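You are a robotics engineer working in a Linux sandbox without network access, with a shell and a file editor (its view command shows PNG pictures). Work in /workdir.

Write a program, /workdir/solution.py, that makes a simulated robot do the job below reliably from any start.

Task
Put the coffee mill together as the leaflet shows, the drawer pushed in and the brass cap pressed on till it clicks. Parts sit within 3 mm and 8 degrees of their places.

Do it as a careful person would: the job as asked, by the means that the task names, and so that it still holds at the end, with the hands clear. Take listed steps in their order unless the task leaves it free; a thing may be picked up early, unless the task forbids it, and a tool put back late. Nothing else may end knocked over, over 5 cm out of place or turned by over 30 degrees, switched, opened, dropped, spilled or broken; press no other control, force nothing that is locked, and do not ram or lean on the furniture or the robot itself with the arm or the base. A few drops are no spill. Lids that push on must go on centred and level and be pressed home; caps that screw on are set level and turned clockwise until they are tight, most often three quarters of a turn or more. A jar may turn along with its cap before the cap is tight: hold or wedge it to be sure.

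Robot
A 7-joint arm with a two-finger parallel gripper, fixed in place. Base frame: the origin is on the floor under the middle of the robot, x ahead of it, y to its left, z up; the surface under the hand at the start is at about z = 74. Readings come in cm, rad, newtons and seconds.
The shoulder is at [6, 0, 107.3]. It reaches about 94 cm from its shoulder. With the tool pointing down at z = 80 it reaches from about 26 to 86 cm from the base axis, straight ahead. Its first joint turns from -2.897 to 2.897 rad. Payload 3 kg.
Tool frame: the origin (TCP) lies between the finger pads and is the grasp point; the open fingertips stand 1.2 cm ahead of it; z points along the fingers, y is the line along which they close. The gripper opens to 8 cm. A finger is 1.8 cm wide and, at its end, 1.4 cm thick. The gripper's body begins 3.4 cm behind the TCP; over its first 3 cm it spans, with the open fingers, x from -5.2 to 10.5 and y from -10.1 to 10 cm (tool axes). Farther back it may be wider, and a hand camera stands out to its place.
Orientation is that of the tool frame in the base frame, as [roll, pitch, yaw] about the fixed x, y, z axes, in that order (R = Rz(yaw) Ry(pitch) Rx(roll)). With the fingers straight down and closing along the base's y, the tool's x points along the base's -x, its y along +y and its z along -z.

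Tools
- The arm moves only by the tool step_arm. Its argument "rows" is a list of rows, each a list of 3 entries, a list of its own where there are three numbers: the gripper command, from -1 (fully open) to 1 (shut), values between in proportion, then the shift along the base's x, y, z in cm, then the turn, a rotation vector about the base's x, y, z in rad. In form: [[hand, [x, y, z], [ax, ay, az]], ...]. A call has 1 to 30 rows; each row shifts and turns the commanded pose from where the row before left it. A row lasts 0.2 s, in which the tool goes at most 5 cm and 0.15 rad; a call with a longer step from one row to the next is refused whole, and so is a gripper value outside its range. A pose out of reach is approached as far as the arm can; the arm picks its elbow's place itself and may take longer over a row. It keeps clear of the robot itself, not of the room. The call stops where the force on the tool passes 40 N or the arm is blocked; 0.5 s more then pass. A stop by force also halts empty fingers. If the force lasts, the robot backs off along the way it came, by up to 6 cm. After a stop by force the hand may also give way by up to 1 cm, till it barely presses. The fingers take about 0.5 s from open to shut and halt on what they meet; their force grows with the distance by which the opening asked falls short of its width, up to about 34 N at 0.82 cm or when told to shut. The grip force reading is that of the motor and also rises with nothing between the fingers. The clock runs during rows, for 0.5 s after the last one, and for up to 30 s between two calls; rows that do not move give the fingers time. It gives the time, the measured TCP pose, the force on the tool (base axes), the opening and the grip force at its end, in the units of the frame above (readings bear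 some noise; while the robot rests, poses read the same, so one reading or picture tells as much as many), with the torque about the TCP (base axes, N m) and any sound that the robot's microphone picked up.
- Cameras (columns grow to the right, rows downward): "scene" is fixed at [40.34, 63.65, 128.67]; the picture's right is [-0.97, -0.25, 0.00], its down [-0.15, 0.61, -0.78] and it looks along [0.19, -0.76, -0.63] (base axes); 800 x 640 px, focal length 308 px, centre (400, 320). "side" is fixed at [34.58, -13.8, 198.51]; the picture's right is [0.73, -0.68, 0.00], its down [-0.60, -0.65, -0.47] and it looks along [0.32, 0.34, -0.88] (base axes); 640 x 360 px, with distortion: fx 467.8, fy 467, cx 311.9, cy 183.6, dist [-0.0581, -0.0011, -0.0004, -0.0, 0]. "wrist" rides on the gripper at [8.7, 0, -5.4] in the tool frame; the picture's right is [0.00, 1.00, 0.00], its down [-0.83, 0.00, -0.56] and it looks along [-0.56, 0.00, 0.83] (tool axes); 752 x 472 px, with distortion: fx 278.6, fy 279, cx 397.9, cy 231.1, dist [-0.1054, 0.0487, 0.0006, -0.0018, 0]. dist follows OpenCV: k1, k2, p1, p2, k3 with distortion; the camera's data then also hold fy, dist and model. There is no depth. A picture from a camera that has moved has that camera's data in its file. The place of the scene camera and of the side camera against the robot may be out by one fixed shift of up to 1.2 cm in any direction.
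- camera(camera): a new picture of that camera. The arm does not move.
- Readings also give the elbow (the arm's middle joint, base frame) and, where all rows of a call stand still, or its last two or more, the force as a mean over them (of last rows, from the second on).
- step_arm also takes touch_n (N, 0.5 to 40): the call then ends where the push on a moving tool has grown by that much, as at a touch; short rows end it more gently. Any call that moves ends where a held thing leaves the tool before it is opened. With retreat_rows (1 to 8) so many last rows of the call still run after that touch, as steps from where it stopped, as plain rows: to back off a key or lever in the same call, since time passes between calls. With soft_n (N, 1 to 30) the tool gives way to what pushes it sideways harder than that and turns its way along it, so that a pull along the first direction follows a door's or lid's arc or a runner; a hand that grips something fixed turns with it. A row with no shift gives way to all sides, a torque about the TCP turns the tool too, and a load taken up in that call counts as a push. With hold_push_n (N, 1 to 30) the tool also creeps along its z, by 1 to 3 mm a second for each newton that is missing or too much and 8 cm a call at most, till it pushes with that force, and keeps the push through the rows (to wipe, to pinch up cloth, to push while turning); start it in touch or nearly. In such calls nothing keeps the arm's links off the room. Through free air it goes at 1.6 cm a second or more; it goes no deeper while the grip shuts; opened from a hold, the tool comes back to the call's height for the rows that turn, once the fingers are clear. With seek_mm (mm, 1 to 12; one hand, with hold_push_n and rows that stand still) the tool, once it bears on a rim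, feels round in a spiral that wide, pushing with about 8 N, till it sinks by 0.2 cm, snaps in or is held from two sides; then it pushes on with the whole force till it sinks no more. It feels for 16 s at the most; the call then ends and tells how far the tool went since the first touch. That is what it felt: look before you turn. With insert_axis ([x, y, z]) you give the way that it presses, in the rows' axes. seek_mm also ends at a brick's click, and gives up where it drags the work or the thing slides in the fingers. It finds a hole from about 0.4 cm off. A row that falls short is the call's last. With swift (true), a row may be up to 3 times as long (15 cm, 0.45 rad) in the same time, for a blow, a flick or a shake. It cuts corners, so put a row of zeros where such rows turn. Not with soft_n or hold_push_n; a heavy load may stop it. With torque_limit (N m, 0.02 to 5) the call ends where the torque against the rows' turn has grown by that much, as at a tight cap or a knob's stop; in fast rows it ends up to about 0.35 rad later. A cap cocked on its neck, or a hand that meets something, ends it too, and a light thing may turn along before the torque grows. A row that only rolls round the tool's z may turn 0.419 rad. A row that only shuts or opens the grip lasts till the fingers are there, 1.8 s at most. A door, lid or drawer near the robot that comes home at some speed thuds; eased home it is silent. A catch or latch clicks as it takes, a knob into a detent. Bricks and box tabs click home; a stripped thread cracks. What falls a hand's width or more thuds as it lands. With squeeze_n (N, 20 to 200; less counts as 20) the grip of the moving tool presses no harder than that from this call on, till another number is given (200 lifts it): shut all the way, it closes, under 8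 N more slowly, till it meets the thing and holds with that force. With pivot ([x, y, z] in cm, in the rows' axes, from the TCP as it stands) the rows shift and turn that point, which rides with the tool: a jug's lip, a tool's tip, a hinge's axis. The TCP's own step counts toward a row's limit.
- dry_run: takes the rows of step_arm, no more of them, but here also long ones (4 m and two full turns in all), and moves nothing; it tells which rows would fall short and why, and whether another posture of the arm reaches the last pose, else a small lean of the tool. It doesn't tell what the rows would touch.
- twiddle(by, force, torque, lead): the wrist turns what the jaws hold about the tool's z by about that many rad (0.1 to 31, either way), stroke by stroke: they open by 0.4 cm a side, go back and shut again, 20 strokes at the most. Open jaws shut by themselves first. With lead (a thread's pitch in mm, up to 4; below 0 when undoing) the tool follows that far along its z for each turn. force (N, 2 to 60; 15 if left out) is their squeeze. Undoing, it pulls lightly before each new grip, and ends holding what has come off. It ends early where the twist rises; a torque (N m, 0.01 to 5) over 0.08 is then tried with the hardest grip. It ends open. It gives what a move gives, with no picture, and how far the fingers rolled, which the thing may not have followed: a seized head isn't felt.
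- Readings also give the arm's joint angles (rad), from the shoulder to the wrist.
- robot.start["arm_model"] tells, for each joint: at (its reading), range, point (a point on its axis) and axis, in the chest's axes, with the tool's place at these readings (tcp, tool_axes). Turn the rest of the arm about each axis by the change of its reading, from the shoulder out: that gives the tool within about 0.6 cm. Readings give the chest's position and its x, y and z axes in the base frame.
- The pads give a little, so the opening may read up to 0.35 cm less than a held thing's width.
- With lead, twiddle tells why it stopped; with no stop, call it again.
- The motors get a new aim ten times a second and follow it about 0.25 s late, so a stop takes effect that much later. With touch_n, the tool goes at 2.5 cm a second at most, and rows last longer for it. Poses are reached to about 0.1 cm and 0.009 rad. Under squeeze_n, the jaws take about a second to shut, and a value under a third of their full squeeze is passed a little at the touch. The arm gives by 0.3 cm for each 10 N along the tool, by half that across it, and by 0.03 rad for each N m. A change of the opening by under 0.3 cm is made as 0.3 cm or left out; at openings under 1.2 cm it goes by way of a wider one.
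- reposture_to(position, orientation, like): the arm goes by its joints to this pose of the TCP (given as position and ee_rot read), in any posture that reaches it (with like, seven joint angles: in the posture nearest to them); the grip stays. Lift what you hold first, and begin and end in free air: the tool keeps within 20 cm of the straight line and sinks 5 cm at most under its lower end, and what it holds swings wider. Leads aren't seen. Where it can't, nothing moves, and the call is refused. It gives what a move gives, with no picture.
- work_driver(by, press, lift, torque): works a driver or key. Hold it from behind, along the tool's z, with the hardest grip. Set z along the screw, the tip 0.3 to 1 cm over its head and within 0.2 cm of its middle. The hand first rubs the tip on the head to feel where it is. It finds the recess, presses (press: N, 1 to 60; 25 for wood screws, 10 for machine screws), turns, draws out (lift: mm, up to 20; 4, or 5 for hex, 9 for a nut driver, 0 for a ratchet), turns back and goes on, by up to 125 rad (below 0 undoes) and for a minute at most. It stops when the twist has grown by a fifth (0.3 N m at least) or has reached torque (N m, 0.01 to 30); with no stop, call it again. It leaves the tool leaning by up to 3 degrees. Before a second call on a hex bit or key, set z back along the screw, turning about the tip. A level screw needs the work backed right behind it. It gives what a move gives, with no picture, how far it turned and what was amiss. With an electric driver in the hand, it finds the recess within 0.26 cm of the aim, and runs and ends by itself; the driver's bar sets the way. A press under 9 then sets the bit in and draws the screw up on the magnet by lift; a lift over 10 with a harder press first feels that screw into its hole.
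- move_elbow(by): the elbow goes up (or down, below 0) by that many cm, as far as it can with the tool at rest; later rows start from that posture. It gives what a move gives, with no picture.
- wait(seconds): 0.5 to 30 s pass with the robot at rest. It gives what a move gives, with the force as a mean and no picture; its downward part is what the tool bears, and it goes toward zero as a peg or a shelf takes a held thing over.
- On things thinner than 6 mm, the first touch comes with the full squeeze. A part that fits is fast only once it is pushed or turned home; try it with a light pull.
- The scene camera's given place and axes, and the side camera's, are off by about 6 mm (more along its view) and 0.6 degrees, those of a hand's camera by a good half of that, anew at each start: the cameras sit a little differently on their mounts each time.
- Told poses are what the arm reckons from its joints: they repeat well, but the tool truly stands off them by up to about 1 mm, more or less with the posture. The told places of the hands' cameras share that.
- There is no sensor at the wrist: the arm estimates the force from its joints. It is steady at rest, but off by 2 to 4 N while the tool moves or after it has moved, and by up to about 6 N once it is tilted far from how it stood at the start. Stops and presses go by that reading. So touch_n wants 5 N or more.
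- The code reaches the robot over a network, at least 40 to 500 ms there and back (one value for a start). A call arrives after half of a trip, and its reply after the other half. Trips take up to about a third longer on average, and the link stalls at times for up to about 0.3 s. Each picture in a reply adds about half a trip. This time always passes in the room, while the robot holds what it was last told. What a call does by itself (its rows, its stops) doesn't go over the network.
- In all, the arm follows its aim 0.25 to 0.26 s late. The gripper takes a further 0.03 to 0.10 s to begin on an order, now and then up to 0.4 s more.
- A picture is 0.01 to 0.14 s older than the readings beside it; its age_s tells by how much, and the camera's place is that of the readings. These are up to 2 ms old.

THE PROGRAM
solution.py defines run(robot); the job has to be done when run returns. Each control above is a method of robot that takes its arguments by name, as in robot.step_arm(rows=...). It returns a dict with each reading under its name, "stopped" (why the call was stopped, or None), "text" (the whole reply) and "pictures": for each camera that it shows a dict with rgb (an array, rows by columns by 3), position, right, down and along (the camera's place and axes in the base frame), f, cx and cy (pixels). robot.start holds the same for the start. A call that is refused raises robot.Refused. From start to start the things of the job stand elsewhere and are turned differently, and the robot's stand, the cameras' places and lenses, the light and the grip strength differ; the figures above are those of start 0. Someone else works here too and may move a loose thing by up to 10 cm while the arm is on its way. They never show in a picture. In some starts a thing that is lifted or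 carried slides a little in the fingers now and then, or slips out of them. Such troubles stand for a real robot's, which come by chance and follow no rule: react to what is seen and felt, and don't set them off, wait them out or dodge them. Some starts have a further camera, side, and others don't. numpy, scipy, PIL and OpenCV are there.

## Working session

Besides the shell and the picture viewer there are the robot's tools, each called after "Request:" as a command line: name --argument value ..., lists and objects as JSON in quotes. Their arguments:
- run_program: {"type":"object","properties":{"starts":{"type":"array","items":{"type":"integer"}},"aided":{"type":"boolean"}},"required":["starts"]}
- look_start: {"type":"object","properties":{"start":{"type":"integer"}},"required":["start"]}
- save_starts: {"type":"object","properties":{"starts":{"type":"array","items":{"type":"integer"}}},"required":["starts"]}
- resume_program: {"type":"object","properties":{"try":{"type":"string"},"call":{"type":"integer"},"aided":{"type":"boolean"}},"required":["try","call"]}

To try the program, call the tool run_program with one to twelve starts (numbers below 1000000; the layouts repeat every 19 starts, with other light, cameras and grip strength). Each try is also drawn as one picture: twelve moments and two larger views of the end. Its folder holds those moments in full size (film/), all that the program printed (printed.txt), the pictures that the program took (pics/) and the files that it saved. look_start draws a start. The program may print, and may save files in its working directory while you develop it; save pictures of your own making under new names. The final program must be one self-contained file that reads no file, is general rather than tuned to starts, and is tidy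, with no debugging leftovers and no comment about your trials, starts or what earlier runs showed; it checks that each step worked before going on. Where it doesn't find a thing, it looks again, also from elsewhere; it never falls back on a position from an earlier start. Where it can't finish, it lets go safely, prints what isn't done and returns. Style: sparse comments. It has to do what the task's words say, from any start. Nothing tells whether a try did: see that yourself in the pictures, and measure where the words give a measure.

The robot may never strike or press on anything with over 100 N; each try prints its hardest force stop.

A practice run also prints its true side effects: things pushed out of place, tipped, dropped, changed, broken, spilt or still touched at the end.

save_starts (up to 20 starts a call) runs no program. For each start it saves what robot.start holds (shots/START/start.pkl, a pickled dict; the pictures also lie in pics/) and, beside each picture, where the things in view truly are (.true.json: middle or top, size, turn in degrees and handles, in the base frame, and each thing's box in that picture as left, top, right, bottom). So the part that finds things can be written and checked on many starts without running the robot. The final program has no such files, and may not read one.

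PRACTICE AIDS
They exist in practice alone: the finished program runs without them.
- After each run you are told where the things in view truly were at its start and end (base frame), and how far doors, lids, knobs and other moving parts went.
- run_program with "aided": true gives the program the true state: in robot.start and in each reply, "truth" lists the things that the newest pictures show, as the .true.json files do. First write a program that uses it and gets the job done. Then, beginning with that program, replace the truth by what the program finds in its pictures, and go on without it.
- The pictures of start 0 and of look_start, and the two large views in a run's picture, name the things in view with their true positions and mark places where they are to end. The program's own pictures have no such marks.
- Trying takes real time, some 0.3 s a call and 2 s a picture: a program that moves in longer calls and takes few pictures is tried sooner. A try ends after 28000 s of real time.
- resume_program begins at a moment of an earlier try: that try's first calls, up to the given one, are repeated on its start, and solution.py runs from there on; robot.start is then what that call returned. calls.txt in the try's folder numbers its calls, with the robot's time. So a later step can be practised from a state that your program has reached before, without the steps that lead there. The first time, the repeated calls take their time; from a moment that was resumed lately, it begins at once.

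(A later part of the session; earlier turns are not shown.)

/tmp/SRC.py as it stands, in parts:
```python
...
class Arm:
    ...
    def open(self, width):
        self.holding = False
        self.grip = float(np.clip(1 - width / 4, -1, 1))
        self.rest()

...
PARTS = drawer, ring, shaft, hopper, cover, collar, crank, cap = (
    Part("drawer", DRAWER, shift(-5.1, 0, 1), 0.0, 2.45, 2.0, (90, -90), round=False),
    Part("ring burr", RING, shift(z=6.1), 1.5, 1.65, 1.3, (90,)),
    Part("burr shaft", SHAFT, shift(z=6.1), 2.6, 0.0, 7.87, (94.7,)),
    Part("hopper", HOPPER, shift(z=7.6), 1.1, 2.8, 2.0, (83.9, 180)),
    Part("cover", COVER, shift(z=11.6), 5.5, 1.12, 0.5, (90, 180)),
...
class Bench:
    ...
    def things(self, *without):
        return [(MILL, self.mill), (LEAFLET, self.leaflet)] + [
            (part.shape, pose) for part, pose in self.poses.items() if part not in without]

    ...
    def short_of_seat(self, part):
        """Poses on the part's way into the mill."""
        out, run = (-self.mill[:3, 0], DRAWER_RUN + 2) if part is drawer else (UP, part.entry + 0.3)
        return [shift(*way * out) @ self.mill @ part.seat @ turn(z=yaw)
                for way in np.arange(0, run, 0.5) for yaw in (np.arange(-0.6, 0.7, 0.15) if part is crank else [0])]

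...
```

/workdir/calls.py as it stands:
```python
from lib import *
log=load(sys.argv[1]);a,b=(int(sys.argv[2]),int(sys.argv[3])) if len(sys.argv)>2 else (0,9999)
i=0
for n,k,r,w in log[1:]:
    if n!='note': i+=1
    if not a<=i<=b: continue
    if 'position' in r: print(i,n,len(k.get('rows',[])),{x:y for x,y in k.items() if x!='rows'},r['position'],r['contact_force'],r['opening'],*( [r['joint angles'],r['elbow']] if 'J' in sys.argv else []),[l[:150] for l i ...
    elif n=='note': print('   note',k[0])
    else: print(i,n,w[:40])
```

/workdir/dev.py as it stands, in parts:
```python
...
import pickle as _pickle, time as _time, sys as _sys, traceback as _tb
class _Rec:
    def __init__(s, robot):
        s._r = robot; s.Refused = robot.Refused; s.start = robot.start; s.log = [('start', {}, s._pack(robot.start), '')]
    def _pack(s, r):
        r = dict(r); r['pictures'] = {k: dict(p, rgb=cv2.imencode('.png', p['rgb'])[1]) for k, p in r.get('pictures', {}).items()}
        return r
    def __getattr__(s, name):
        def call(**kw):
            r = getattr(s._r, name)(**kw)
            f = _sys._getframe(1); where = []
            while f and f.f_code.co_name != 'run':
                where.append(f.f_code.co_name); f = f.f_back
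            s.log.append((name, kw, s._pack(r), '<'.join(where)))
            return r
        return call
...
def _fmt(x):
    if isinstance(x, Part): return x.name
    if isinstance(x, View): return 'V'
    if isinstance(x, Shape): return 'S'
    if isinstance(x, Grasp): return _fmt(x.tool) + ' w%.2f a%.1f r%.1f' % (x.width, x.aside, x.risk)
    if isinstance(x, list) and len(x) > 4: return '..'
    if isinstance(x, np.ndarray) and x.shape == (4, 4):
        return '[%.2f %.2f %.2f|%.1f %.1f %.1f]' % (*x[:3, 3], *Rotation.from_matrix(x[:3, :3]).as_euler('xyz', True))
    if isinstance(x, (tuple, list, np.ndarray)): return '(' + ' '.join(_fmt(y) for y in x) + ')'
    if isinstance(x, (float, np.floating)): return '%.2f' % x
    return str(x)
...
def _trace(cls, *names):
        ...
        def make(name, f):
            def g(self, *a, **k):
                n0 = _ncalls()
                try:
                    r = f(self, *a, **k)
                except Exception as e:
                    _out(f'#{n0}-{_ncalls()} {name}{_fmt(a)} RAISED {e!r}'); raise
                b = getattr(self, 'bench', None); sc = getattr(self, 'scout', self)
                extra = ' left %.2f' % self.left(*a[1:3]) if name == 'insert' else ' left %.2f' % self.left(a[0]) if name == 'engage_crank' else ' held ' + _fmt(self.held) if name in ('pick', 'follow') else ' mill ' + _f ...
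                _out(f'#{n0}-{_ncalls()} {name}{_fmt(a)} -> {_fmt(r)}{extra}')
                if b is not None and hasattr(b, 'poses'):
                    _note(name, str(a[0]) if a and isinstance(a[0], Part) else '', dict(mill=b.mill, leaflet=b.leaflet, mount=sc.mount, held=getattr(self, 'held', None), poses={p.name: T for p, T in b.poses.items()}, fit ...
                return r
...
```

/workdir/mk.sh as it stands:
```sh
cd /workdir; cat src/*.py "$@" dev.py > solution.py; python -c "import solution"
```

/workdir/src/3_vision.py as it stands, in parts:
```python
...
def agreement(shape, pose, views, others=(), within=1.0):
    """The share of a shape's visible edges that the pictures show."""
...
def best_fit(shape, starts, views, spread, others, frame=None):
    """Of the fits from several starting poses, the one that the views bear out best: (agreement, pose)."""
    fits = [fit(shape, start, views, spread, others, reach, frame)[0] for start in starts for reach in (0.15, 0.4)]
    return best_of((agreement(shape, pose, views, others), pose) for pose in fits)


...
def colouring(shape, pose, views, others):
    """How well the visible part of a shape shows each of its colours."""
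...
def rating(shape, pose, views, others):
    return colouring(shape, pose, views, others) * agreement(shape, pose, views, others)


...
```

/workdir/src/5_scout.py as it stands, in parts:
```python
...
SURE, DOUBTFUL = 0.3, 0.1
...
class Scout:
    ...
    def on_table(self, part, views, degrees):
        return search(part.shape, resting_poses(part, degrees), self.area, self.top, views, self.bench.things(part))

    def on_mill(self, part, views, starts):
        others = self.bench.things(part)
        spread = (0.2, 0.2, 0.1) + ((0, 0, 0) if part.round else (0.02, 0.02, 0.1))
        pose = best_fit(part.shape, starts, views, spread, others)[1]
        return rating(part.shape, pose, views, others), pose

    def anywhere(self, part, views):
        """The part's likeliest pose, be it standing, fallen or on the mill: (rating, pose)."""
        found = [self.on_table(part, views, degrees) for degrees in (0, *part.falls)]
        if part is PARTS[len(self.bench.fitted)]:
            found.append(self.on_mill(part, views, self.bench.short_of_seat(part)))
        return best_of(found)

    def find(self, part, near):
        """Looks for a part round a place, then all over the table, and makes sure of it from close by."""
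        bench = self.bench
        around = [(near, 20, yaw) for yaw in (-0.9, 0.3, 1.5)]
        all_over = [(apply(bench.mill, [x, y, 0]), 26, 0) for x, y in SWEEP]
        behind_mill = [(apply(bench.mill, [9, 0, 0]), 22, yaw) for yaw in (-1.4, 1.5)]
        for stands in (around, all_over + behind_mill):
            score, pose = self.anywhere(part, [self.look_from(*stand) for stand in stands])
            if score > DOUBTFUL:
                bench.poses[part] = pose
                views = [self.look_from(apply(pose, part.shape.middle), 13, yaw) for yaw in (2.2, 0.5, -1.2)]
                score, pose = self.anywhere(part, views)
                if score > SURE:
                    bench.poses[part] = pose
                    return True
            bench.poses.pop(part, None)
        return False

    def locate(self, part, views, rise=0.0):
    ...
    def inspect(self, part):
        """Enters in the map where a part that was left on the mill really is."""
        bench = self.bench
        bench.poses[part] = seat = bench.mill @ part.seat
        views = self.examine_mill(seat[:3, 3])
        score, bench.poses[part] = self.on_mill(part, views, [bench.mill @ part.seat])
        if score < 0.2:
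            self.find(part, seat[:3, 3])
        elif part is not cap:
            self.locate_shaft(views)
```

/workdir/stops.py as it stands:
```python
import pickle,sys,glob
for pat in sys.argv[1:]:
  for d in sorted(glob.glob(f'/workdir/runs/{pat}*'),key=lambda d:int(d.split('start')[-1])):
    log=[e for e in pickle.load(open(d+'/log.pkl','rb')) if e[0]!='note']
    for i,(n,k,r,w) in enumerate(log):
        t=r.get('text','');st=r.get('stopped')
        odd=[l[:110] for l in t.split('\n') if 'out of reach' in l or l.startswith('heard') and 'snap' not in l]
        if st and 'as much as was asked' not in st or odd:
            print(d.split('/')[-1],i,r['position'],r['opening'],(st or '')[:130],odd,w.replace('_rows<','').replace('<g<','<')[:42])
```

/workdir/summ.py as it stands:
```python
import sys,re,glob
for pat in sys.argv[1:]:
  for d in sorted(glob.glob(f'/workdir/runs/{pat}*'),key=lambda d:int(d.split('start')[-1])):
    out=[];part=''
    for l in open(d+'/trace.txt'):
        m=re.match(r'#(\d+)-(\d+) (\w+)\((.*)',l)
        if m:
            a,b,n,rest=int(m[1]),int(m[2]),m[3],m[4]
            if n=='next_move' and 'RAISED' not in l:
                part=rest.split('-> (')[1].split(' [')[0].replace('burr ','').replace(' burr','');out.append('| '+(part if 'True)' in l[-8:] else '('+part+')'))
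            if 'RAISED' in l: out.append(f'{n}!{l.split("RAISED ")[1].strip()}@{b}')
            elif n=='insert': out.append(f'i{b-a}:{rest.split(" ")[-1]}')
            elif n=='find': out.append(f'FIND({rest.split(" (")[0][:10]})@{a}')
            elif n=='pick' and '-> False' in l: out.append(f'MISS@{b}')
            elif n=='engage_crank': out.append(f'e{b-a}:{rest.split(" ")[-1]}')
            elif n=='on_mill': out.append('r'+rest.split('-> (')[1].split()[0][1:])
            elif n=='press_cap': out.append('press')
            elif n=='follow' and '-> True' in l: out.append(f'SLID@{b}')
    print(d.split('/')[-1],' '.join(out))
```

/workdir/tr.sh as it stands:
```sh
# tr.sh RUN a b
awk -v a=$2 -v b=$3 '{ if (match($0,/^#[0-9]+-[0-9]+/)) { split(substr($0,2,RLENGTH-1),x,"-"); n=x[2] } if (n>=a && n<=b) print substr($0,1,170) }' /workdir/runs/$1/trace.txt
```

```bash
cd /workdir && cat > ed.py <<'E'
def sub(f,a,b,n=1):
    f='/workdir/'+(f if '.' in f else __import__('glob').glob('src/'+f+'*',root_dir='/workdir')[0])
    s=open(f).read(); assert s.count(a)>=1,(f,a); open(f,'w').write(s.replace(a,b,n))
E
python - <<'E'
from ed import sub
sub('5','''        others = self.bench.things(part)
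        spread = (0.2, 0.2, 0.1) + ((0, 0, 0) if part.round else (0.02, 0.02, 0.1))
        pose = best_fit(part.shape, starts, views, spread, others)[1]
        return rating(part.shape, pose, views, others), pose
''','''        """Colour counts for little here, since metal mirrors the wood: (rating, pose)."""
        others = self.bench.things(part)
        spread = (0.2, 0.2, 0.1) + ((0, 0, 0) if part.round else (0.02, 0.02, 0.1))
        score, pose = best_fit(part.shape, starts, views, spread, others)
        return score * min(0.6, 6 * colouring(part.shape, pose, views, others)), pose
''')
sub('5','''        found = [self.on_table(part, views, degrees) for degrees in (0, *part.falls)]
        if part is PARTS[len(self.bench.fitted)]:
            found.append(self.on_mill(part, views, self.bench.short_of_seat(part)))
''','''        bench = self.bench
        found = [self.on_table(part, views, degrees) for degrees in (0, *part.falls)]
        if part is PARTS[len(bench.fitted)]:
            score, stuck = self.on_mill(part, views, bench.short_of_seat(part))
            found += [self.on_mill(part, views, [bench.mill @ part.seat]), (0.8 * score, stuck)]
''')
sub('5','''        for stands in (around, all_over + behind_mill):
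''','''        bench.poses.setdefault(part, bench.mill @ part.seat)
        for stands in (around, all_over + behind_mill):
''')
sub('5','''                    return True
            bench.poses.pop(part, None)
        return False
''','''                    return True
        del bench.poses[part]
        return False
''')
sub('5','if score < 0.2:','if score < SURE:')
sub('dev.py',"' agr %.2f' % agreement(a[0].shape, r[1], a[1], b.things(a[0]))","' agr %.2f col %.2f' % (agreement(a[0].shape, r[1], a[1], b.things(a[0])), colouring(a[0].shape, r[1], a[1], b.things(a[0])))")
sub('dev.py',"if isinstance(x, list) and len(x) > 4: return '..'","if isinstance(x, list) and (len(x) > 4 or x and isinstance(x[0], np.ndarray)): return '..'")
sub('dev.py',"class _Rec:","import warnings as _w; _w.filterwarnings('ignore', 'Gimbal')\nclass _Rec:")
E
sh mk.sh; sh tr.sh 023_start17 30 180 | grep -v "^#.* locate_" | cut -c1-170; sh tr.sh 023_start4 20 150| grep -v "^#.* locate_"
```

```text
#22-33 pick(ring burr [0.00 0.00 2.99|180.0 -8.0 -178.9] w3.98 a0.0 r0.0) -> True held [-0.36 0.01 2.99|-179.6 7.8 -178.7]
#33-34 put_down(ring burr [40.48 -2.96 74.00|0.0 0.0 -0.1]) RAISED Dropped()
>> The ring burr slipped out of the fingers.
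#45-45 on_table(ring burr (V V V) 0) -> (0.62 [44.19 -5.33 74.00|0.0 0.0 -0.8])
#45-45 on_table(ring burr (V V V) 90) -> (0.28 [43.36 -3.81 75.99|61.2 90.0 0.0])
#56-56 on_table(ring burr (V V V) 0) -> (0.59 [44.21 -5.34 74.00|0.0 0.0 0.5])
#56-56 on_table(ring burr (V V V) 90) -> (0.19 [44.50 -6.07 75.99|-111.2 90.0 0.0])
#35-56 find(ring burr (40.46 -2.98 78.75)) -> True
#56-56 next_move(drawer) -> (cap [0.00 0.00 1.68|180.0 -23.0 -35.9] w1.80 a0.0 r0.0 [55.45 -32.98 74.00|0.0 0.0 -30.1] False)
#61-61 locate(hopper (V)) -> (0.76 [71.35 -29.91 74.00|0.0 0.0 -1.7])
#61-61 locate(cap (V)) -> (0.87 [77.08 -12.62 74.00|0.0 0.0 5.9])
#64-64 locate(cap (V V) 0.10) -> (0.90 [77.09 -12.66 73.99|0.0 0.0 5.9])
#56-68 pick(cap [0.00 0.00 1.68|180.0 -23.0 -35.9] w1.80 a0.0 r0.0) -> True held [-0.61 -0.00 1.54|-165.9 -18.6 -38.0]
#68-70 put_down(cap [55.45 -32.98 74.00|0.0 0.0 -30.1]) RAISED Dropped()
>> The cap slipped out of the fingers.
#82-82 on_table(cap (V V V) 0) -> (0.27 [51.03 -27.15 74.00|0.0 0.0 2.4])
#82-82 on_table(cap (V V V) 90) -> (0.27 [50.67 -26.79 74.90|42.2 90.0 0.0])
#82-82 on_table(cap (V V V) 180) -> (0.20 [51.01 -27.22 75.82|180.0 0.0 179.4])
#93-93 on_table(cap (V V V) 0) -> (0.25 [51.03 -27.27 74.00|0.0 0.0 -0.6])
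#93-93 on_table(cap (V V V) 90) -> (0.39 [51.75 -27.74 74.90|-139.2 90.0 0.0])
#93-93 on_table(cap (V V V) 180) -> (0.21 [51.42 -26.98 75.82|180.0 0.0 177.1])
#71-93 find(cap (55.49 -32.95 78.56)) -> True
#93-93 next_move(drawer) -> (ring burr [-0.00 0.00 2.99|-180.0 -8.0 179.5] w3.98 a0.0 r0.0 [40.48 -2.96 74.00|0.0 0.0 -0.1] False)
#97-97 locate(collar (V)) -> (0.91 [38.48 -16.05 73.97|0.0 0.0 2.8])
#97-97 locate(ring burr (V)) -> (0.89 [44.20 -5.32 74.00|0.0 0.0 0.5])
#100-100 locate(ring burr (V V) 0.10) -> (0.89 [44.20 -5.32 74.01|0.0 0.0 0.5])
#93-104 pick(ring burr [-0.00 0.00 2.99|-180.0 -8.0 179.5] w3.98 a0.0 r0.0) -> True held [-0.43 0.00 3.01|180.0 8.0 179.1]
   ~slide ring burr 0.73 0.74 [-0.02 0.02 -0.01|0.1 -0.8 -0.0]
#106-106 follow(ring burr V) -> False held [-0.43 0.00 3.01|180.0 8.0 179.1]
#104-110 put_down(ring burr [40.48 -2.96 74.00|0.0 0.0 -0.1]) -> None
#110-110 next_move(drawer) -> (drawer [2.80 -0.00 3.68|180.0 0.0 180.0] w5.54 a0.0 r0.0 [51.27 -8.97 75.00|0.0 0.0 -0.1] True)
#114-114 locate(cover (V)) -> (0.77 [50.66 3.07 74.00|0.0 0.0 -1.1])
#114-114 locate(drawer (V)) -> (0.94 [44.16 22.68 74.00|0.0 0.0 -66.1])
#117-117 locate(drawer (V V) 0.10) -> (0.92 [44.19 22.67 74.00|0.0 0.0 -66.2])
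#110-120 pick(drawer [2.80 -0.00 3.68|180.0 0.0 180.0] w5.54 a0.0 r0.0) -> True held [2.78 0.00 3.69|-179.9 0.2 179.9]
   ~slide drawer 0.75 0.78 [0.00 0.05 0.04|0.1 -0.2 -0.2]
#124-124 follow(drawer V) -> False held [2.78 0.00 3.69|-179.9 0.2 179.9]
   ~slide drawer 0.70 0.85 [-0.02 0.07 0.06|-0.2 -0.1 -0.2]
#130-130 follow(drawer V [51.29 -8.97 75.22|0.0 0.0 -0.0] [51.29 -8.97 75.22|0.0 0.0 -0.0]) -> True held [2.79 0.06 3.64|179.9 0.3 -179.9]
#124-130 insert(drawer [51.29 -8.97 75.22|0.0 0.0 -0.0] (1.00 -0.00 0.00) 4.20 0.60) -> True left -0.30
#133-137 push_drawer() -> None
#144-144 on_mill(drawer (V V) ([56.38 -8.97 74.99|0.0 0.0 -0.1])) -> (0.57 [56.41 -8.89 75.03|0.1 -0.2 0.0]) rel [0.03 0.08 0.04|0.1 -0.2 0.1] agr 0.79
#137-144 inspect(drawer) -> None
>> The drawer is in place.
#144-144 next_move(ring burr) -> (ring burr [0.00 -0.00 2.99|-180.0 -8.0 -179.9] w3.98 a0.0 r0.0 [61.48 -8.98 80.09|0.0 0.0 -0.1] True)
#148-148 locate(collar (V)) -> (0.90 [38.45 -16.07 73.97|0.0 0.0 2.8])
#148-148 locate(ring burr (V)) -> (0.88 [40.40 -2.96 74.00|0.0 0.0 -0.1])
#151-151 locate(ring burr (V V) 0.10) -> (0.88 [40.40 -2.95 74.02|0.0 0.0 -0.1])
#144-155 pick(ring burr [0.00 -0.00 2.99|-180.0 -8.0 -179.9] w3.98 a0.0 r0.0) -> True held [-0.35 0.00 2.89|-179.8 7.9 -179.6]
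>> The ring burr slipped out of the fingers.
#167-167 on_table(ring burr (V V V) 0) -> (0.59 [41.25 -4.15 74.00|0.0 0.0 4.8])
#167-167 on_table(ring burr (V V V) 90) -> (0.24 [40.54 -2.98 75.99|59.8 90.0 0.0])
#167-167 on_mill(ring burr (V V V) ([61.48 -8.98 80.09|0.0 0.0 -0.1] [61.48 -8.98 80.59|0.0 0.0 -0.1] [61.48 -8.98 81.09|0.0 0.0 -0.1] [61.48 -8.98 81.59|0.0 0.0 -0.1])) 
#178-178 on_table(ring burr (V V V) 0) -> (0.57 [41.26 -4.17 74.00|0.0 0.0 -7.1])
#178-178 on_table(ring burr (V V V) 90) -> (0.17 [39.71 -4.33 75.99|-8.4 90.0 0.0])
#178-178 on_mill(ring burr (V V V) ([61.48 -8.98 80.09|0.0 0.0 -0.1] [61.48 -8.98 80.59|0.0 0.0 -0.1] [61.48 -8.98 81.09|0.0 0.0 -0.1] [61.48 -8.98 81.59|0.0 0.0 -0.1])) 
#157-178 find(ring burr (46.82 -4.85 80.23)) -> True
#178-178 next_move(ring burr) -> (ring burr [-0.00 -0.00 2.99|180.0 -8.0 -172.9] w3.98 a0.0 r0.0 [61.48 -8.98 80.09|0.0 0.0 -0.1] True)
#22-22 on_table(cover .. 0) -> (0.48 [52.74 -22.36 73.99|0.0 0.0 2.3])
#22-22 on_table(drawer .. 0) -> (0.58 [53.13 4.29 73.99|0.0 0.0 -82.7])
#22-22 on_table(hopper .. 0) -> (0.46 [77.37 -53.02 73.99|0.0 0.0 0.6])
#22-22 on_table(ring burr .. 0) -> (0.59 [68.66 -7.03 73.99|0.0 0.0 3.1])
#22-22 on_table(crank .. 0) -> (0.40 [80.55 -18.23 73.99|0.0 0.0 -78.8])
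#22-22 on_table(collar .. 0) -> (0.48 [81.70 -13.78 73.96|0.0 0.0 -2.8])
#22-22 on_table(cap .. 0) -> (0.29 [64.64 -28.60 73.99|0.0 0.0 1.3])
#22-22 on_table(burr shaft .. 0) -> (0.55 [78.37 -4.40 73.99|0.0 0.0 0.3])
#32-32 on_table(cap (V V V) 0) -> (0.34 [64.67 -28.63 73.99|0.0 0.0 1.3])
#32-32 on_table(cap (V V V) 90) -> (0.20 [63.99 -28.01 74.89|43.2 90.0 0.0])
#32-32 on_table(cap (V V V) 180) -> (0.26 [64.65 -28.63 75.81|180.0 0.0 178.4])
#43-43 on_table(cap (V V V) 0) -> (0.43 [64.64 -28.63 73.99|0.0 0.0 9.4])
#43-43 on_table(cap (V V V) 90) -> (0.21 [64.32 -27.83 74.89|69.6 90.0 0.0])
#43-43 on_table(cap (V V V) 180) -> (0.23 [64.65 -28.65 75.81|-180.0 0.0 178.3])
#22-43 find(cap (64.64 -28.60 74.90)) -> True
#43-43 next_move(drawer) -> (cover [0.00 0.00 2.35|180.0 0.0 147.7] w2.40 a0.0 r0.0 [50.50 -28.04 73.99|0.0 0.0 -0.2] False)
#46-46 locate(cover (V)) -> (0.78 [52.75 -22.40 73.99|0.0 0.0 2.3])
#46-46 locate(ring burr (V)) -> (0.82 [68.74 -7.01 73.99|0.0 0.0 3.1])
#46-46 locate(cap (V)) -> (0.87 [64.66 -28.70 73.99|0.0 0.0 9.4])
#49-49 locate(cover (V V) 0.10) -> (0.36 [52.77 -22.42 73.93|0.0 0.0 2.3])
#64-64 on_table(cover (V V V) 0) -> (0.37 [58.31 -17.40 73.99|0.0 0.0 3.3])
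#64-64 on_table(cover (V V V) 90) -> (0.11 [57.26 -16.78 76.95|71.7 90.0 0.0])
#64-64 on_table(cover (V V V) 180) -> (0.24 [58.10 -17.49 76.10|180.0 0.0 -174.7])
#75-75 on_table(cover (V V V) 0) -> (0.46 [58.25 -17.39 73.99|0.0 0.0 0.5])
#75-75 on_table(cover (V V V) 90) -> (0.11 [56.61 -17.45 76.95|5.3 90.0 0.0])
#75-75 on_table(cover (V V V) 180) -> (0.23 [58.22 -17.39 76.10|-180.0 0.0 -175.5])
#55-75 find(cover (52.75 -22.40 76.34)) -> True
#43-75 pick(cover [0.00 0.00 2.35|180.0 0.0 147.7] w2.40 a0.0 r0.0) -> False held [0.00 0.00 0.00|0.0 0.0 0.0]
#75-75 next_move(drawer) -> (cover [0.00 0.00 2.35|180.0 0.0 179.5] w2.40 a0.0 r0.0 [50.50 -28.04 73.99|0.0 0.0 -0.2] False)
#79-79 locate(cover (V)) -> (0.73 [58.29 -17.42 73.99|0.0 0.0 0.5])
#79-79 locate(ring burr (V)) -> (0.73 [68.71 -7.06 73.99|0.0 0.0 3.1])
#79-79 locate(cap (V)) -> (0.92 [64.63 -28.65 73.99|0.0 0.0 9.4])
#82-82 locate(cover (V V) 0.10) -> (0.68 [58.29 -17.39 74.01|0.0 0.0 0.5])
#75-86 pick(cover [0.00 0.00 2.35|180.0 0.0 179.5] w2.40 a0.0 r0.0) -> True held [0.03 0.00 2.40|-179.9 0.0 179.5]
#86-87 put_down(cover [50.50 -28.04 73.99|0.0 0.0 -0.2]) RAISED Dropped()
>> The cover slipped out of the fingers.
#98-98 on_table(cover (V V V) 0) -> (0.42 [54.10 -23.18 73.99|0.0 0.0 -1.5])
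#98-98 on_table(cover (V V V) 90) -> (0.12 [52.70 -24.45 76.95|-75.4 90.0 0.0])
#98-98 on_table(cover (V V V) 180) -> (0.24 [53.96 -23.24 76.10|180.0 0.0 -179.9])
#109-109 on_table(cover (V V V) 0) -> (0.43 [54.06 -23.17 73.99|0.0 0.0 0.9])
#109-109 on_table(cover (V V V) 90) -> (0.10 [52.95 -22.96 76.95|28.7 90.0 0.0])
#109-109 on_table(cover (V V V) 180) -> (0.23 [54.03 -23.17 76.10|180.0 0.0 -177.3])
#88-109 find(cover (50.53 -28.01 78.39)) -> True
#109-109 next_move(drawer) -> (crank [6.80 0.00 2.74|-180.0 8.0 -101.2] w2.18 a-2.3 r2.0 [68.48 -36.65 73.99|0.0 0.0 -90.2] False)
#113-113 locate(crank (V)) -> (0.82 [80.56 -18.18 73.99|0.0 0.0 -78.3])
#116-116 locate(crank (V V) 0.10) -> (0.63 [80.62 -18.19 73.96|0.0 0.0 -78.6])
#109-120 pick(crank [6.80 0.00 2.74|-180.0 8.0 -101.2] w2.18 a-2.3 r2.0) -> True held [1.69 6.69 2.47|172.1 -1.9 -101.1]
   ~slide crank 0.50 0.84 [-0.44 0.00 0.09|0.1 -0.8 -5.7]
#123-123 follow(crank V) -> True held [1.42 6.79 2.43|172.8 -1.1 -95.5]
#120-127 put_down(crank [68.48 -36.65 73.99|0.0 0.0 -90.2]) -> None
#127-127 next_move(drawer) -> (collar [-0.45 -0.02 1.94|-180.0 -8.0 -177.2] w3.20 a0.0 r1.8 [71.60 7.90 73.96|0.0 0.0 -0.2] False)
#131-131 locate(collar (V)) -> (0.72 [81.69 -13.73 73.96|0.0 0.0 -2.8])
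#131-131 locate(burr shaft (V)) -> (0.86 [78.33 -4.30 73.99|0.0 0.0 0.3])
#134-134 locate(collar (V V) 0.10) -> (0.73 [81.69 -13.73 73.96|0.0 0.0 -2.8])
#127-138 pick(collar [-0.45 -0.02 1.94|-180.0 -8.0 -177.2] w3.20 a0.0 r1.8) -> True held [-0.76 -0.00 1.88|-179.6 7.5 -177.0]
   ~slide collar 0.27 0.54 [0.11 0.00 0.02|0.0 -0.9 -0.0]
#141-141 follow(collar V) -> True held [-0.90 0.00 1.84|-179.6 8.4 -177.0]
#138-145 put_down(collar [71.60 7.90 73.96|0.0 0.0 -0.2]) -> None
#145-145 next_move(drawer) -> (cover [-0.00 0.00 2.35|180.0 0.0 149.1] w2.39 a0.0 r0.0 [50.50 -28.04 73.99|0.0 0.0 -0.2] False)
#149-149 locate(ring burr (V)) -> (0.86 [68.75 -7.01 73.99|0.0 0.0 3.1])
#149-149 locate(cap (V)) -> (0.92 [64.68 -28.71 73.99|0.0 0.0 9.4])
#149-149 locate(cover (V)) -> (0.73 [54.09 -23.20 73.99|0.0 0.0 0.9])
```

Request:
run_program --starts '[4,8,0,17,2,10]' --aided true

```text
start 4: the program ran to its end; ended at 687 s after 367 calls; force stops 2, the hardest at 149 N; side effects: none; picture: runs/024_start4/film.png
truly, at the start (base frame, cm): mill drawer middle [53.5, 1.3, 76.0], turned -173.0 degrees; ring burr middle [68.6, -6.9, 75.3], turned -126.0 degrees; burr shaft middle [78.3, -4.3, 79.5], turned -103.0 degrees; brass hopper middle [77.4, -52.9, 76.3], turned 104.0 degrees; copper cover middle [52.7, -22.3, 75.0], turned 150.0 degrees; black collar middle [81.7, -13.7, 74.6], turned 10.0 degrees; crank middle [81.2, -21.5, 75.5], turned -79.0 degrees; brass cap middle [64.6, -28.5, 74.9], turned -38.0 degrees
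truly, at the end (base frame, cm): mill drawer middle [69.5, -19.0, 77.0], turned -90.0 degrees; ring burr middle [71.6, -19.0, 81.4], turned -120.0 degrees; burr shaft middle [71.6, -19.0, 85.6], turned -104.0 degrees; brass hopper middle [71.7, -19.0, 83.9], turned 95.0 degrees; copper cover middle [71.6, -19.0, 86.6], turned 141.0 degrees; black collar middle [62.7, -4.0, 74.6], turned 23.0 degrees; crank middle [68.7, -40.1, 75.5], turned -88.0 degrees; brass cap middle [64.6, -28.5, 74.9], turned -38.0 degrees; leaflet middle [95.2, -13.3, 87.3], turned -91.0 degrees
drawer | ring burr | burr shaft | hopper | cover | Stopped, because the arm was stopped on its way. Not fitted: collar, crank, cap. | cpu 96

start 8: the program ran to its end; ended at 543 s after 323 calls; force stops 0; side effects: none; picture: runs/024_start8/film.png
truly, at the start (base frame, cm): mill drawer middle [25.7, 63.8, 76.0], turned 133.0 degrees; ring burr middle [24.4, 74.7, 75.3], turned 20.0 degrees; burr shaft middle [44.5, 59.4, 79.5], turned -79.0 degrees; brass hopper middle [59.2, 38.4, 76.3], turned 48.0 degrees; copper cover middle [28.3, 36.2, 75.0], turned 146.0 degrees; black collar middle [60.4, 47.5, 74.6], turned -85.0 degrees; crank middle [75.6, 36.4, 75.5], turned -60.0 degrees; brass cap middle [55.8, 56.3, 74.9], turned -50.0 degrees
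truly, at the end (base frame, cm): mill drawer middle [45.0, 46.3, 77.0], turned -45.0 degrees; ring burr middle [46.3, 47.8, 81.4], turned 20.0 degrees; burr shaft middle [46.4, 47.6, 85.6], turned -105.0 degrees; brass hopper middle [46.4, 47.7, 83.9], turned 47.0 degrees; copper cover middle [46.4, 47.7, 86.6], turned 135.0 degrees; black collar middle [46.4, 47.6, 88.3], turned -83.0 degrees; crank middle [49.0, 45.1, 90.2], turned -45.0 degrees; brass cap middle [46.5, 47.6, 91.0], turned -77.0 degrees; leaflet middle [63.8, 68.0, 87.3], turned -42.0 degrees
drawer | ring burr | burr shaft | hopper | cover | collar | crank | cap | coffee mill is put together. | cpu 71

start 0: the program ran to its end; ended at 721 s after 406 calls; force stops 0; side effects: none; picture: runs/024_start0/film.png
truly, at the start (base frame, cm): mill drawer middle [40.7, 29.1, 76.0], turned 161.0 degrees; ring burr middle [66.8, 40.8, 75.3], turned 75.0 degrees; burr shaft middle [62.8, 45.7, 79.5], turned -38.0 degrees; brass hopper middle [85.6, 27.4, 76.3], turned -67.0 degrees; copper cover middle [61.4, 13.3, 75.0], turned 5.0 degrees; black collar middle [75.8, 19.5, 74.6], turned 61.0 degrees; crank middle [85.8, 1.8, 75.5], turned -67.0 degrees; brass cap middle [52.2, 19.8, 74.9], turned -28.0 degrees
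truly, at the end (base frame, cm): mill drawer middle [59.1, 32.2, 77.0], turned -45.0 degrees; ring burr middle [60.4, 33.6, 81.4], turned 73.0 degrees; burr shaft middle [60.5, 33.6, 85.6], turned -44.0 degrees; brass hopper middle [60.5, 33.6, 83.9], turned -67.0 degrees; copper cover middle [60.5, 33.6, 86.6], turned 1.0 degrees; black collar middle [60.5, 33.6, 88.3], turned 66.0 degrees; crank middle [63.1, 31.1, 90.2], turned -44.0 degrees; brass cap middle [60.5, 33.6, 91.0], turned -14.0 degrees; leaflet middle [75.8, 57.5, 87.3], turned -34.0 degrees
drawer | ring burr | burr shaft | hopper | cover | collar | crank | cap | coffee mill is put together. | cpu 94

start 17: the program ran to its end; ended at 782 s after 446 calls; force stops 0; side effects: none; picture: runs/024_start17/film.png
truly, at the start (base frame, cm): mill drawer middle [45.4, 19.8, 76.0], turned -156.0 degrees; ring burr middle [44.0, -4.4, 75.3], turned 66.0 degrees; burr shaft middle [65.4, 7.7, 79.5], turned -89.0 degrees; brass hopper middle [71.4, -29.9, 76.3], turned -42.0 degrees; copper cover middle [50.7, 3.0, 75.0], turned 93.0 degrees; black collar middle [38.5, -16.1, 74.6], turned -141.0 degrees; crank middle [58.1, -22.5, 75.5], turned 134.0 degrees; brass cap middle [77.1, -12.6, 74.9], turned -128.0 degrees
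truly, at the end (base frame, cm): mill drawer middle [59.5, -8.9, 77.0], turned -90.0 degrees; ring burr middle [61.5, -9.0, 81.4], turned 82.0 degrees; burr shaft middle [61.5, -9.0, 85.6], turned -90.0 degrees; brass hopper middle [61.5, -8.9, 83.9], turned -23.0 degrees; copper cover middle [61.5, -9.0, 86.6], turned 99.0 degrees; black collar middle [61.5, -9.0, 88.3], turned -144.0 degrees; crank middle [61.5, -12.6, 90.2], turned -89.0 degrees; brass cap middle [61.5, -9.0, 91.0], turned 170.0 degrees; leaflet middle [93.2, -0.5, 87.3], turned -97.0 degrees
drawer slipped out of the fingers. | drawer | ring burr slipped out of the fingers. | ring burr slipped out of the fingers. | ring burr | burr shaft | hopper | cover | collar | crank | cap | coffee mill is put together. | cpu 96

start 2: the program ran to its end; ended at 557 s after 313 calls; force stops 0; side effects: none; picture: runs/024_start2/film.png
truly, at the start (base frame, cm): mill drawer middle [64.5, 21.8, 76.0], turned 126.0 degrees; ring burr middle [57.5, -25.4, 75.3], turned -179.0 degrees; burr shaft middle [68.4, 7.5, 79.5], turned -124.0 degrees; brass hopper middle [56.9, 6.6, 76.3], turned 95.0 degrees; copper cover middle [50.1, -35.2, 75.0], turned -75.0 degrees; black collar middle [74.6, -17.9, 74.6], turned -47.0 degrees; crank middle [64.9, -28.7, 75.5], turned 108.0 degrees; brass cap middle [46.6, -8.1, 74.9], turned -79.0 degrees
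truly, at the end (base frame, cm): mill drawer middle [59.5, -9.1, 77.0], turned -90.0 degrees; ring burr middle [61.5, -9.1, 81.4], turned -179.0 degrees; burr shaft middle [61.5, -9.1, 85.6], turned -150.0 degrees; brass hopper middle [61.5, -9.1, 83.9], turned 94.0 degrees; copper cover middle [61.5, -9.1, 86.6], turned -65.0 degrees; black collar middle [61.5, -9.1, 88.3], turned -48.0 degrees; crank middle [61.6, -12.7, 90.2], turned -89.0 degrees; brass cap middle [61.5, -9.2, 91.0], turned -95.0 degrees; leaflet middle [94.3, -18.0, 87.3], turned -91.0 degrees
drawer | ring burr | burr shaft | hopper | cover | collar | crank | cap | coffee mill is put together. | cpu 54

start 10: the program ran to its end; ended at 148 s after 84 calls; force stops 1, the hardest at 85 N; side effects: none; picture: runs/024_start10/film.png
truly, at the start (base frame, cm): mill drawer middle [56.1, 21.0, 76.0], turned -116.0 degrees; ring burr middle [70.0, 3.5, 75.3], turned -57.0 degrees; burr shaft middle [54.1, 9.3, 79.5], turned -118.0 degrees; brass hopper middle [60.0, -27.9, 76.3], turned 154.0 degrees; copper cover middle [49.9, -38.3, 75.0], turned 22.0 degrees; black collar middle [70.7, -22.6, 74.6], turned 123.0 degrees; crank middle [45.2, -6.2, 75.5], turned 146.0 degrees; brass cap middle [72.1, -15.9, 74.9], turned -136.0 degrees
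truly, at the end (base frame, cm): mill drawer middle [53.0, -9.0, 77.0], turned -90.0 degrees; ring burr middle [70.0, 3.5, 75.3], turned -57.0 degrees; burr shaft middle [54.1, 9.3, 79.5], turned -118.0 degrees; brass hopper middle [60.0, -27.9, 76.3], turned 154.0 degrees; copper cover middle [49.9, -38.3, 75.0], turned 22.0 degrees; black collar middle [70.7, -22.6, 74.6], turned 123.0 degrees; crank middle [43.4, -21.0, 75.5], turned -90.0 degrees; brass cap middle [72.1, -15.9, 74.9], turned -136.0 degrees
 on its way. Not fitted: drawer, ring burr, burr shaft, hopper, cover, collar, crank, cap. | cpu 26
```

```bash
cd /workdir && python summ.py 024; python stops.py 024 | cut -c1-260; python calls.py 024_start4 352 367 J; python calls.py 024_start10 72 84 J
```

```text
024_start0 | (cap) | drawer SLID@54 i6:-0.11 r.49 | (shaft) | ring i5:0.00 r.54 | shaft i3:-0.01 r.40 | hopper r.07 r.07 r.02 r.02 FIND(hopper)@154 MISS@176 | hopper r.03 r.07 r.02 r.02 FIND(hopper)@185 MISS@207 | hopper r.07 r.07 r.02 r.02 FIND(hopper)@216 MISS@238 | hopper i5:-0.04 r.35 | cover i6:0.04 r.41 | collar i6:0.04 r.43 | crank i5:0.07 e3:0.10 r.46 | cap i5:0.09 r.56 r.54 press
024_start2 | (cap) FIND(cap)@35 MISS@55 | drawer SLID@71 i6:-0.38 r.50 | ring i5:0.03 r.54 | shaft i5:0.14 r.46 | hopper i5:0.02 r.34 | cover i6:0.02 r.41 | collar i6:-0.01 r.42 | crank i5:1.08 e5:0.04 r.45 | cap i5:0.01 r.54 r.56 press
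024_start4 FIND(cap)@22 | (cover) | (hopper) FIND(hopper)@73 MISS@95 | (crank) SLID@109 | (collar) | drawer i6:-0.25 r.48 | ring i5:0.02 r.52 | shaft i5:0.06 r.40 | hopper i5:0.01 r.36 | cover i6:-0.02 r.33 | collar SLID@300 i66:3.29 put_down!Failed('the arm was stopped on its way')@363 put_back!Failed('the arm was stopped on its way')@363 assemble!Failed('the arm was stopped on its way')@363 put_down!Failed('the arm was stopped on its way')@364 put_back!Failed('the arm was stopped on its way')@364
024_start8 | (cover) | (cap) | drawer i11:-0.04 r.50 | ring i5:-0.03 r.46 | shaft i5:-0.03 r.39 | hopper i5:0.01 r.32 | cover i6:-0.05 r.35 | collar i6:0.00 r.40 | crank i5:1.09 e4:0.04 r.47 | cap i5:0.09 r.51 r.52 press
024_start10 | (crank) SLID@37 | drawer SLID@62 i20:-0.32 push_drawer!Failed('the arm was stopped on its way')@82 assemble!Failed('the arm was stopped on its way')@82
024_start17 | (ring) | (cap) | drawer r.25 r.25 r.31 r.31 FIND(drawer)@70 | drawer SLID@104 i6:-0.20 r.49 | ring r.12 r.00 r.22 r.09 FIND(ring burr)@137 MISS@158 | ring r.01 r.02 r.15 r.02 FIND(ring burr)@171 | ring r.02 r.02 r.08 r.01 FIND(ring burr)@205 | ring i5:-0.01 r.54 | shaft i5:-0.04 r.48 | hopper i5:-0.03 r.39 | cover SLID@332 i6:-0.06 r.39 | collar i6:-0.02 r.33 | crank i5:0.00 e3:-0.05 r.43 | cap i3:0.04 r.53 r.54 press
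024_start0 52 [50.9, 24.04, 79.85] 5.53  ['out of reach, approached as far as the arm can: row 1'] raise_elbow<travel<go<carry<fit_drawer<han
024_start0 152 [85.71, 27.21, 81.05] 7.5 stopped in row 3: the arm was blocked; the commanded pose is now the measured one [] move<pick<handle<install<assemble<g
024_start0 183 [85.6, 27.39, 80.44] 7.5 stopped in row 4: the arm was blocked; the commanded pose is now the measured one [] move<pick<handle<install<assemble<g
024_start0 214 [85.69, 27.15, 79.62] 7.5 stopped in row 7: the arm was blocked; the commanded pose is now the measured one [] move<pick<handle<install<assemble<g
024_start0 252 [70.89, 30.99, 94.32] 5.88  ['out of reach, approached as far as the arm can: row 1'] raise_elbow<travel<go<carry<stack<handle<i
024_start2 58 [64.64, 21.79, 85.77] 7.98  ['out of reach, approached as far as the arm can: row 1'] raise_elbow<travel<go<pick<handle<install<
024_start4 363 [62.62, -4.09, 75.42] 2.93 stopped in row 8: the force on the tool passed its limit at 149 N (the readings are from after the stop); the commanded pose is no [] move<travel<go<carry<put_down<put_back<sta
024_start4 364 [62.6, -4.09, 75.45] 2.93 stopped in row 4: the force on the tool passed its limit at 123 N (the readings are from after the stop); the commanded pose is no [] move<travel<go<carry<put_down<put_back<wit
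024_start8 72 [36.76, 38.09, 79.79] 5.53  ['out of reach, approached as far as the arm can: row 1'] raise_elbow<travel<go<carry<fit_drawer<han
024_start10 36 [43.44, -17.61, 76.89] 1.92  ['out of reach, approached as far as the arm can: row 1'] raise_elbow<travel<go<carry<put_down<handl
024_start10 44 [55.88, 21.04, 85.76] 3.33  ['out of reach, approached as far as the arm can: row 1'] raise_elbow<travel<go<pick<handle<install<
024_start10 82 [46.31, -9.09, 78.57] 0.34 stopped in row 10: the force on the tool passed its limit at 85 N (the readings are from after the stop); the commanded pose is no [] move<travel<go<push_drawer<fit_drawer<hand
024_start17 69 [46.31, 8.96, 82.69] 0.0 stopped in row 6: the held thing left the tool; the commanded pose is now the measured one [] move<travel<go<carry<fit_drawer<handle<ins
024_start17 145 [40.4, -2.93, 93.95] 7.95  ['out of reach, approached as far as the arm can: row 1'] raise_elbow<travel<go<look_from<find<pick<
024_start17 170 [48.53, -5.3, 83.18] 0.0 stopped in row 8: the held thing left the tool; the commanded pose is now the measured one [] move<travel<go<carry<stack<handle<install<
024_start17 204 [50.49, -6.08, 84.55] 0.0 stopped in row 4: the held thing left the tool; the commanded pose is now the measured one [] move<travel<go<carry<stack<handle<install<
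024_start17 374 [60.47, -24.99, 83.38] 7.99  ['out of reach, approached as far as the arm can: row 1'] raise_elbow<travel<go<pick<handle<install<
352 step_arm 1 {} [72.15, -19.34, 89.68] [-2.6, 1.1, 0.2] 2.93 [-0.393, 0.539, 0.108, 1.861, 0.042, 0.497, -0.351] [27.79, -8.11, 130.19] [] move<settle<insert<g<stack<handle<instal
353 step_arm 1 {} [72.24, -19.34, 89.6] [-3.4, 1.4, 0.4] 2.93 [-0.4, 0.543, 0.115, 1.862, 0.054, 0.489, -0.353] [27.89, -8.21, 130.1] [] move<settle<insert<g<stack<handle<instal
354 step_arm 30 {'touch_n': 6.0} [72.22, -19.34, 89.34] [-3.7, 0.9, 1.2] 2.93 [-0.398, 0.546, 0.113, 1.862, 0.054, 0.483, -0.353] [28.0, -8.23, 130.0] ["stopped in row 6: the force on the tool changed by as much as was asked; the commanded pose now lies on the row's line, as far along as the tool got"] move<insert<g<stack<handle<install<assem
355 camera picture<insert<g<stack<handle<install<as
   note follow
356 step_arm 1 {} [72.18, -19.24, 89.61] [-3.1, 1.3, 1.0] 2.93 [-0.386, 0.541, 0.103, 1.861, 0.04, 0.496, -0.337] [27.92, -7.98, 130.19] [] move<settle<insert<g<stack<handle<instal
357 step_arm 1 {} [72.05, -19.21, 89.53] [-3.0, 1.3, -0.7] 2.93 [-0.394, 0.538, 0.11, 1.871, 0.045, 0.483, -0.354] [27.81, -8.1, 130.2] [] move<settle<insert<g<stack<handle<instal
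358 step_arm 1 {} [72.19, -19.33, 89.69] [-2.5, 0.7, -0.5] 2.93 [-0.396, 0.541, 0.112, 1.857, 0.051, 0.503, -0.349] [27.9, -8.1, 130.2] [] move<settle<insert<g<stack<handle<instal
359 step_arm 30 {'touch_n': 6.0} [72.08, -19.34, 89.23] [-3.2, 0.9, 0.9] 2.93 [-0.396, 0.546, 0.112, 1.861, 0.051, 0.496, -0.351] [28.01, -8.18, 129.99] ["stopped in row 7: the force on the tool changed by as much as was asked; the commanded pose now lies on the row's line, as far along as the tool got"] move<insert<g<stack<handle<install<assem
360 camera picture<insert<g<stack<handle<install<as
   note follow
   note insert
361 step_arm 4 {} [72.07, -19.36, 90.58] [-3.1, 0.7, -0.3] 2.93 [-0.396, 0.522, 0.112, 1.861, 0.052, 0.518, -0.349] [27.51, -7.99, 130.59] [] move<stack<handle<install<assemble<g
362 step_arm 8 {} [67.31, -11.64, 89.93] [-2.8, 0.6, -0.2] 2.93 [-0.304, 0.377, 0.112, 2.131, 0.019, 0.382, -0.22] [24.6, -4.91, 133.7] [] move<travel<go<carry<put_down<g<put_back
363 step_arm 8 {} [62.62, -4.09, 75.42] [-3.5, 0.7, 3.0] 2.93 [-0.115, 0.623, 0.035, 2.258, -0.03, 0.003, -0.061] [30.99, -2.61, 128.21] ['stopped in row 8: the force on the tool passed its limit at 149 N (the readings are from after the stop); the commanded pose is now the measured one'] move<travel<go<carry<put_down<g<put_back
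364 step_arm 4 {} [62.6, -4.09, 75.45] [-0.8, 0.9, 0.5] 2.93 [-0.113, 0.621, 0.033, 2.258, -0.03, 0.005, -0.059] [30.99, -2.61, 128.21] ['stopped in row 4: the force on the tool passed its limit at 123 N (the readings are from after the stop); the commanded pose is now the measured one'] move<travel<go<carry<put_down<g<put_back
365 step_arm 1 {'touch_n': 6.0} [62.61, -4.07, 75.42] [-2.6, 0.9, 5.1] 2.93 [-0.119, 0.623, 0.037, 2.258, -0.03, 0.003, -0.063] [31.01, -2.69, 128.2] [] move<withdraw
366 step_arm 2 {} [62.59, -4.05, 75.42] [-1.5, 0.8, 0.1] 4.29 [-0.113, 0.621, 0.033, 2.26, -0.03, 0.003, -0.059] [31.0, -2.62, 128.2] ['mean force: [-1.36, 0.81, 0.26]'] rest<open<withdraw
367 step_arm 16 {} [62.57, -4.04, 105.74] [-1.8, -0.3, 0.3] 4.29 [-0.154, -0.042, 0.079, 2.236, 0.033, 0.691, -0.098] [12.89, -0.39, 139.2] [] move<withdraw
72 camera picture<insert<g<fit_drawer<handle<insta
   note follow
73 step_arm 1 {} [52.09, -9.02, 79.68] [0.1, 0.2, -2.7] 5.49 [-0.571, 0.367, 0.323, 2.47, -0.319, 0.347, 0.037] [23.1, -7.9, 133.99] [] move<settle<insert<g<fit_drawer<handle<i
74 step_arm 1 {} [52.07, -8.98, 79.55] [0.3, -0.3, -1.4] 5.49 [-0.564, 0.37, 0.314, 2.47, -0.332, 0.34, 0.04] [23.19, -7.78, 133.91] [] move<settle<insert<g<fit_drawer<handle<i
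75 step_arm 1 {} [51.98, -9.01, 79.62] [-0.7, -0.1, -1.1] 5.49 [-0.564, 0.365, 0.314, 2.473, -0.328, 0.34, 0.045] [23.09, -7.81, 133.99] [] move<settle<insert<g<fit_drawer<handle<i
76 step_arm 18 {'touch_n': 6.0} [54.16, -9.0, 79.6] [-1.4, -1.8, -1.1] 5.49 [-0.545, 0.403, 0.311, 2.402, -0.325, 0.375, 0.051] [24.09, -7.99, 133.31] [] move<insert<g<fit_drawer<handle<install<
77 camera picture<insert<g<fit_drawer<handle<insta
   note follow
   note insert
78 step_arm 3 {'touch_n': 6.0} [54.17, -8.98, 79.44] [-1.7, 1.5, -0.7] 5.49 [-0.541, 0.408, 0.307, 2.402, -0.328, 0.372, 0.054] [24.19, -8.01, 133.19] [] move<fit_drawer<handle<install<assemble<
79 step_arm 2 {} [54.17, -8.98, 79.46] [-0.8, -0.5, -0.9] 6.89 [-0.545, 0.41, 0.312, 2.396, -0.321, 0.384, 0.047] [24.19, -8.11, 133.21] ['mean force: [-1.11, -0.1, -0.73]'] rest<open<release<fit_drawer<handle<inst
80 step_arm 6 {} [53.13, -9.02, 84.37] [0.2, -0.6, -1.6] 6.89 [-0.611, 0.253, 0.393, 2.456, -0.202, 0.471, -0.042] [20.39, -6.21, 136.0] [] move<release<fit_drawer<handle<install<a
81 step_arm 2 {} [53.14, -9.03, 84.36] [0.1, -0.7, -1.6] 0.34 [-0.609, 0.255, 0.393, 2.454, -0.202, 0.473, -0.042] [20.39, -6.21, 136.0] ['mean force: [0.15, -0.64, -1.57]'] rest<open<push_drawer<g<fit_drawer<handl
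82 step_arm 10 {} [46.31, -9.09, 78.57] [-0.9, -0.2, 3.7] 0.34 [-0.562, 0.349, 0.391, 2.758, 0.396, -0.202, -0.607] [22.91, -6.92, 134.41] ['stopped in row 10: the force on the tool passed its limit at 85 N (the readings are from after the stop); the commanded pose is now the measured one'] move<travel<go<push_drawer<g<fit_drawer<
83 step_arm 2 {} [46.3, -9.09, 78.58] [0.5, -0.2, -1.8] 1.74 [-0.564, 0.349, 0.391, 2.758, 0.396, -0.201, -0.607] [22.91, -6.92, 134.41] ['mean force: [0.56, -0.17, -1.32]'] rest<open<withdraw
84 step_arm 14 {} [46.25, -9.1, 105.85] [0.6, -1.3, -1.1] 1.74 [-0.604, -0.552, 0.367, 2.683, 0.372, 0.77, -0.506] [-0.6, 8.12, 138.19] [] move<withdraw
```

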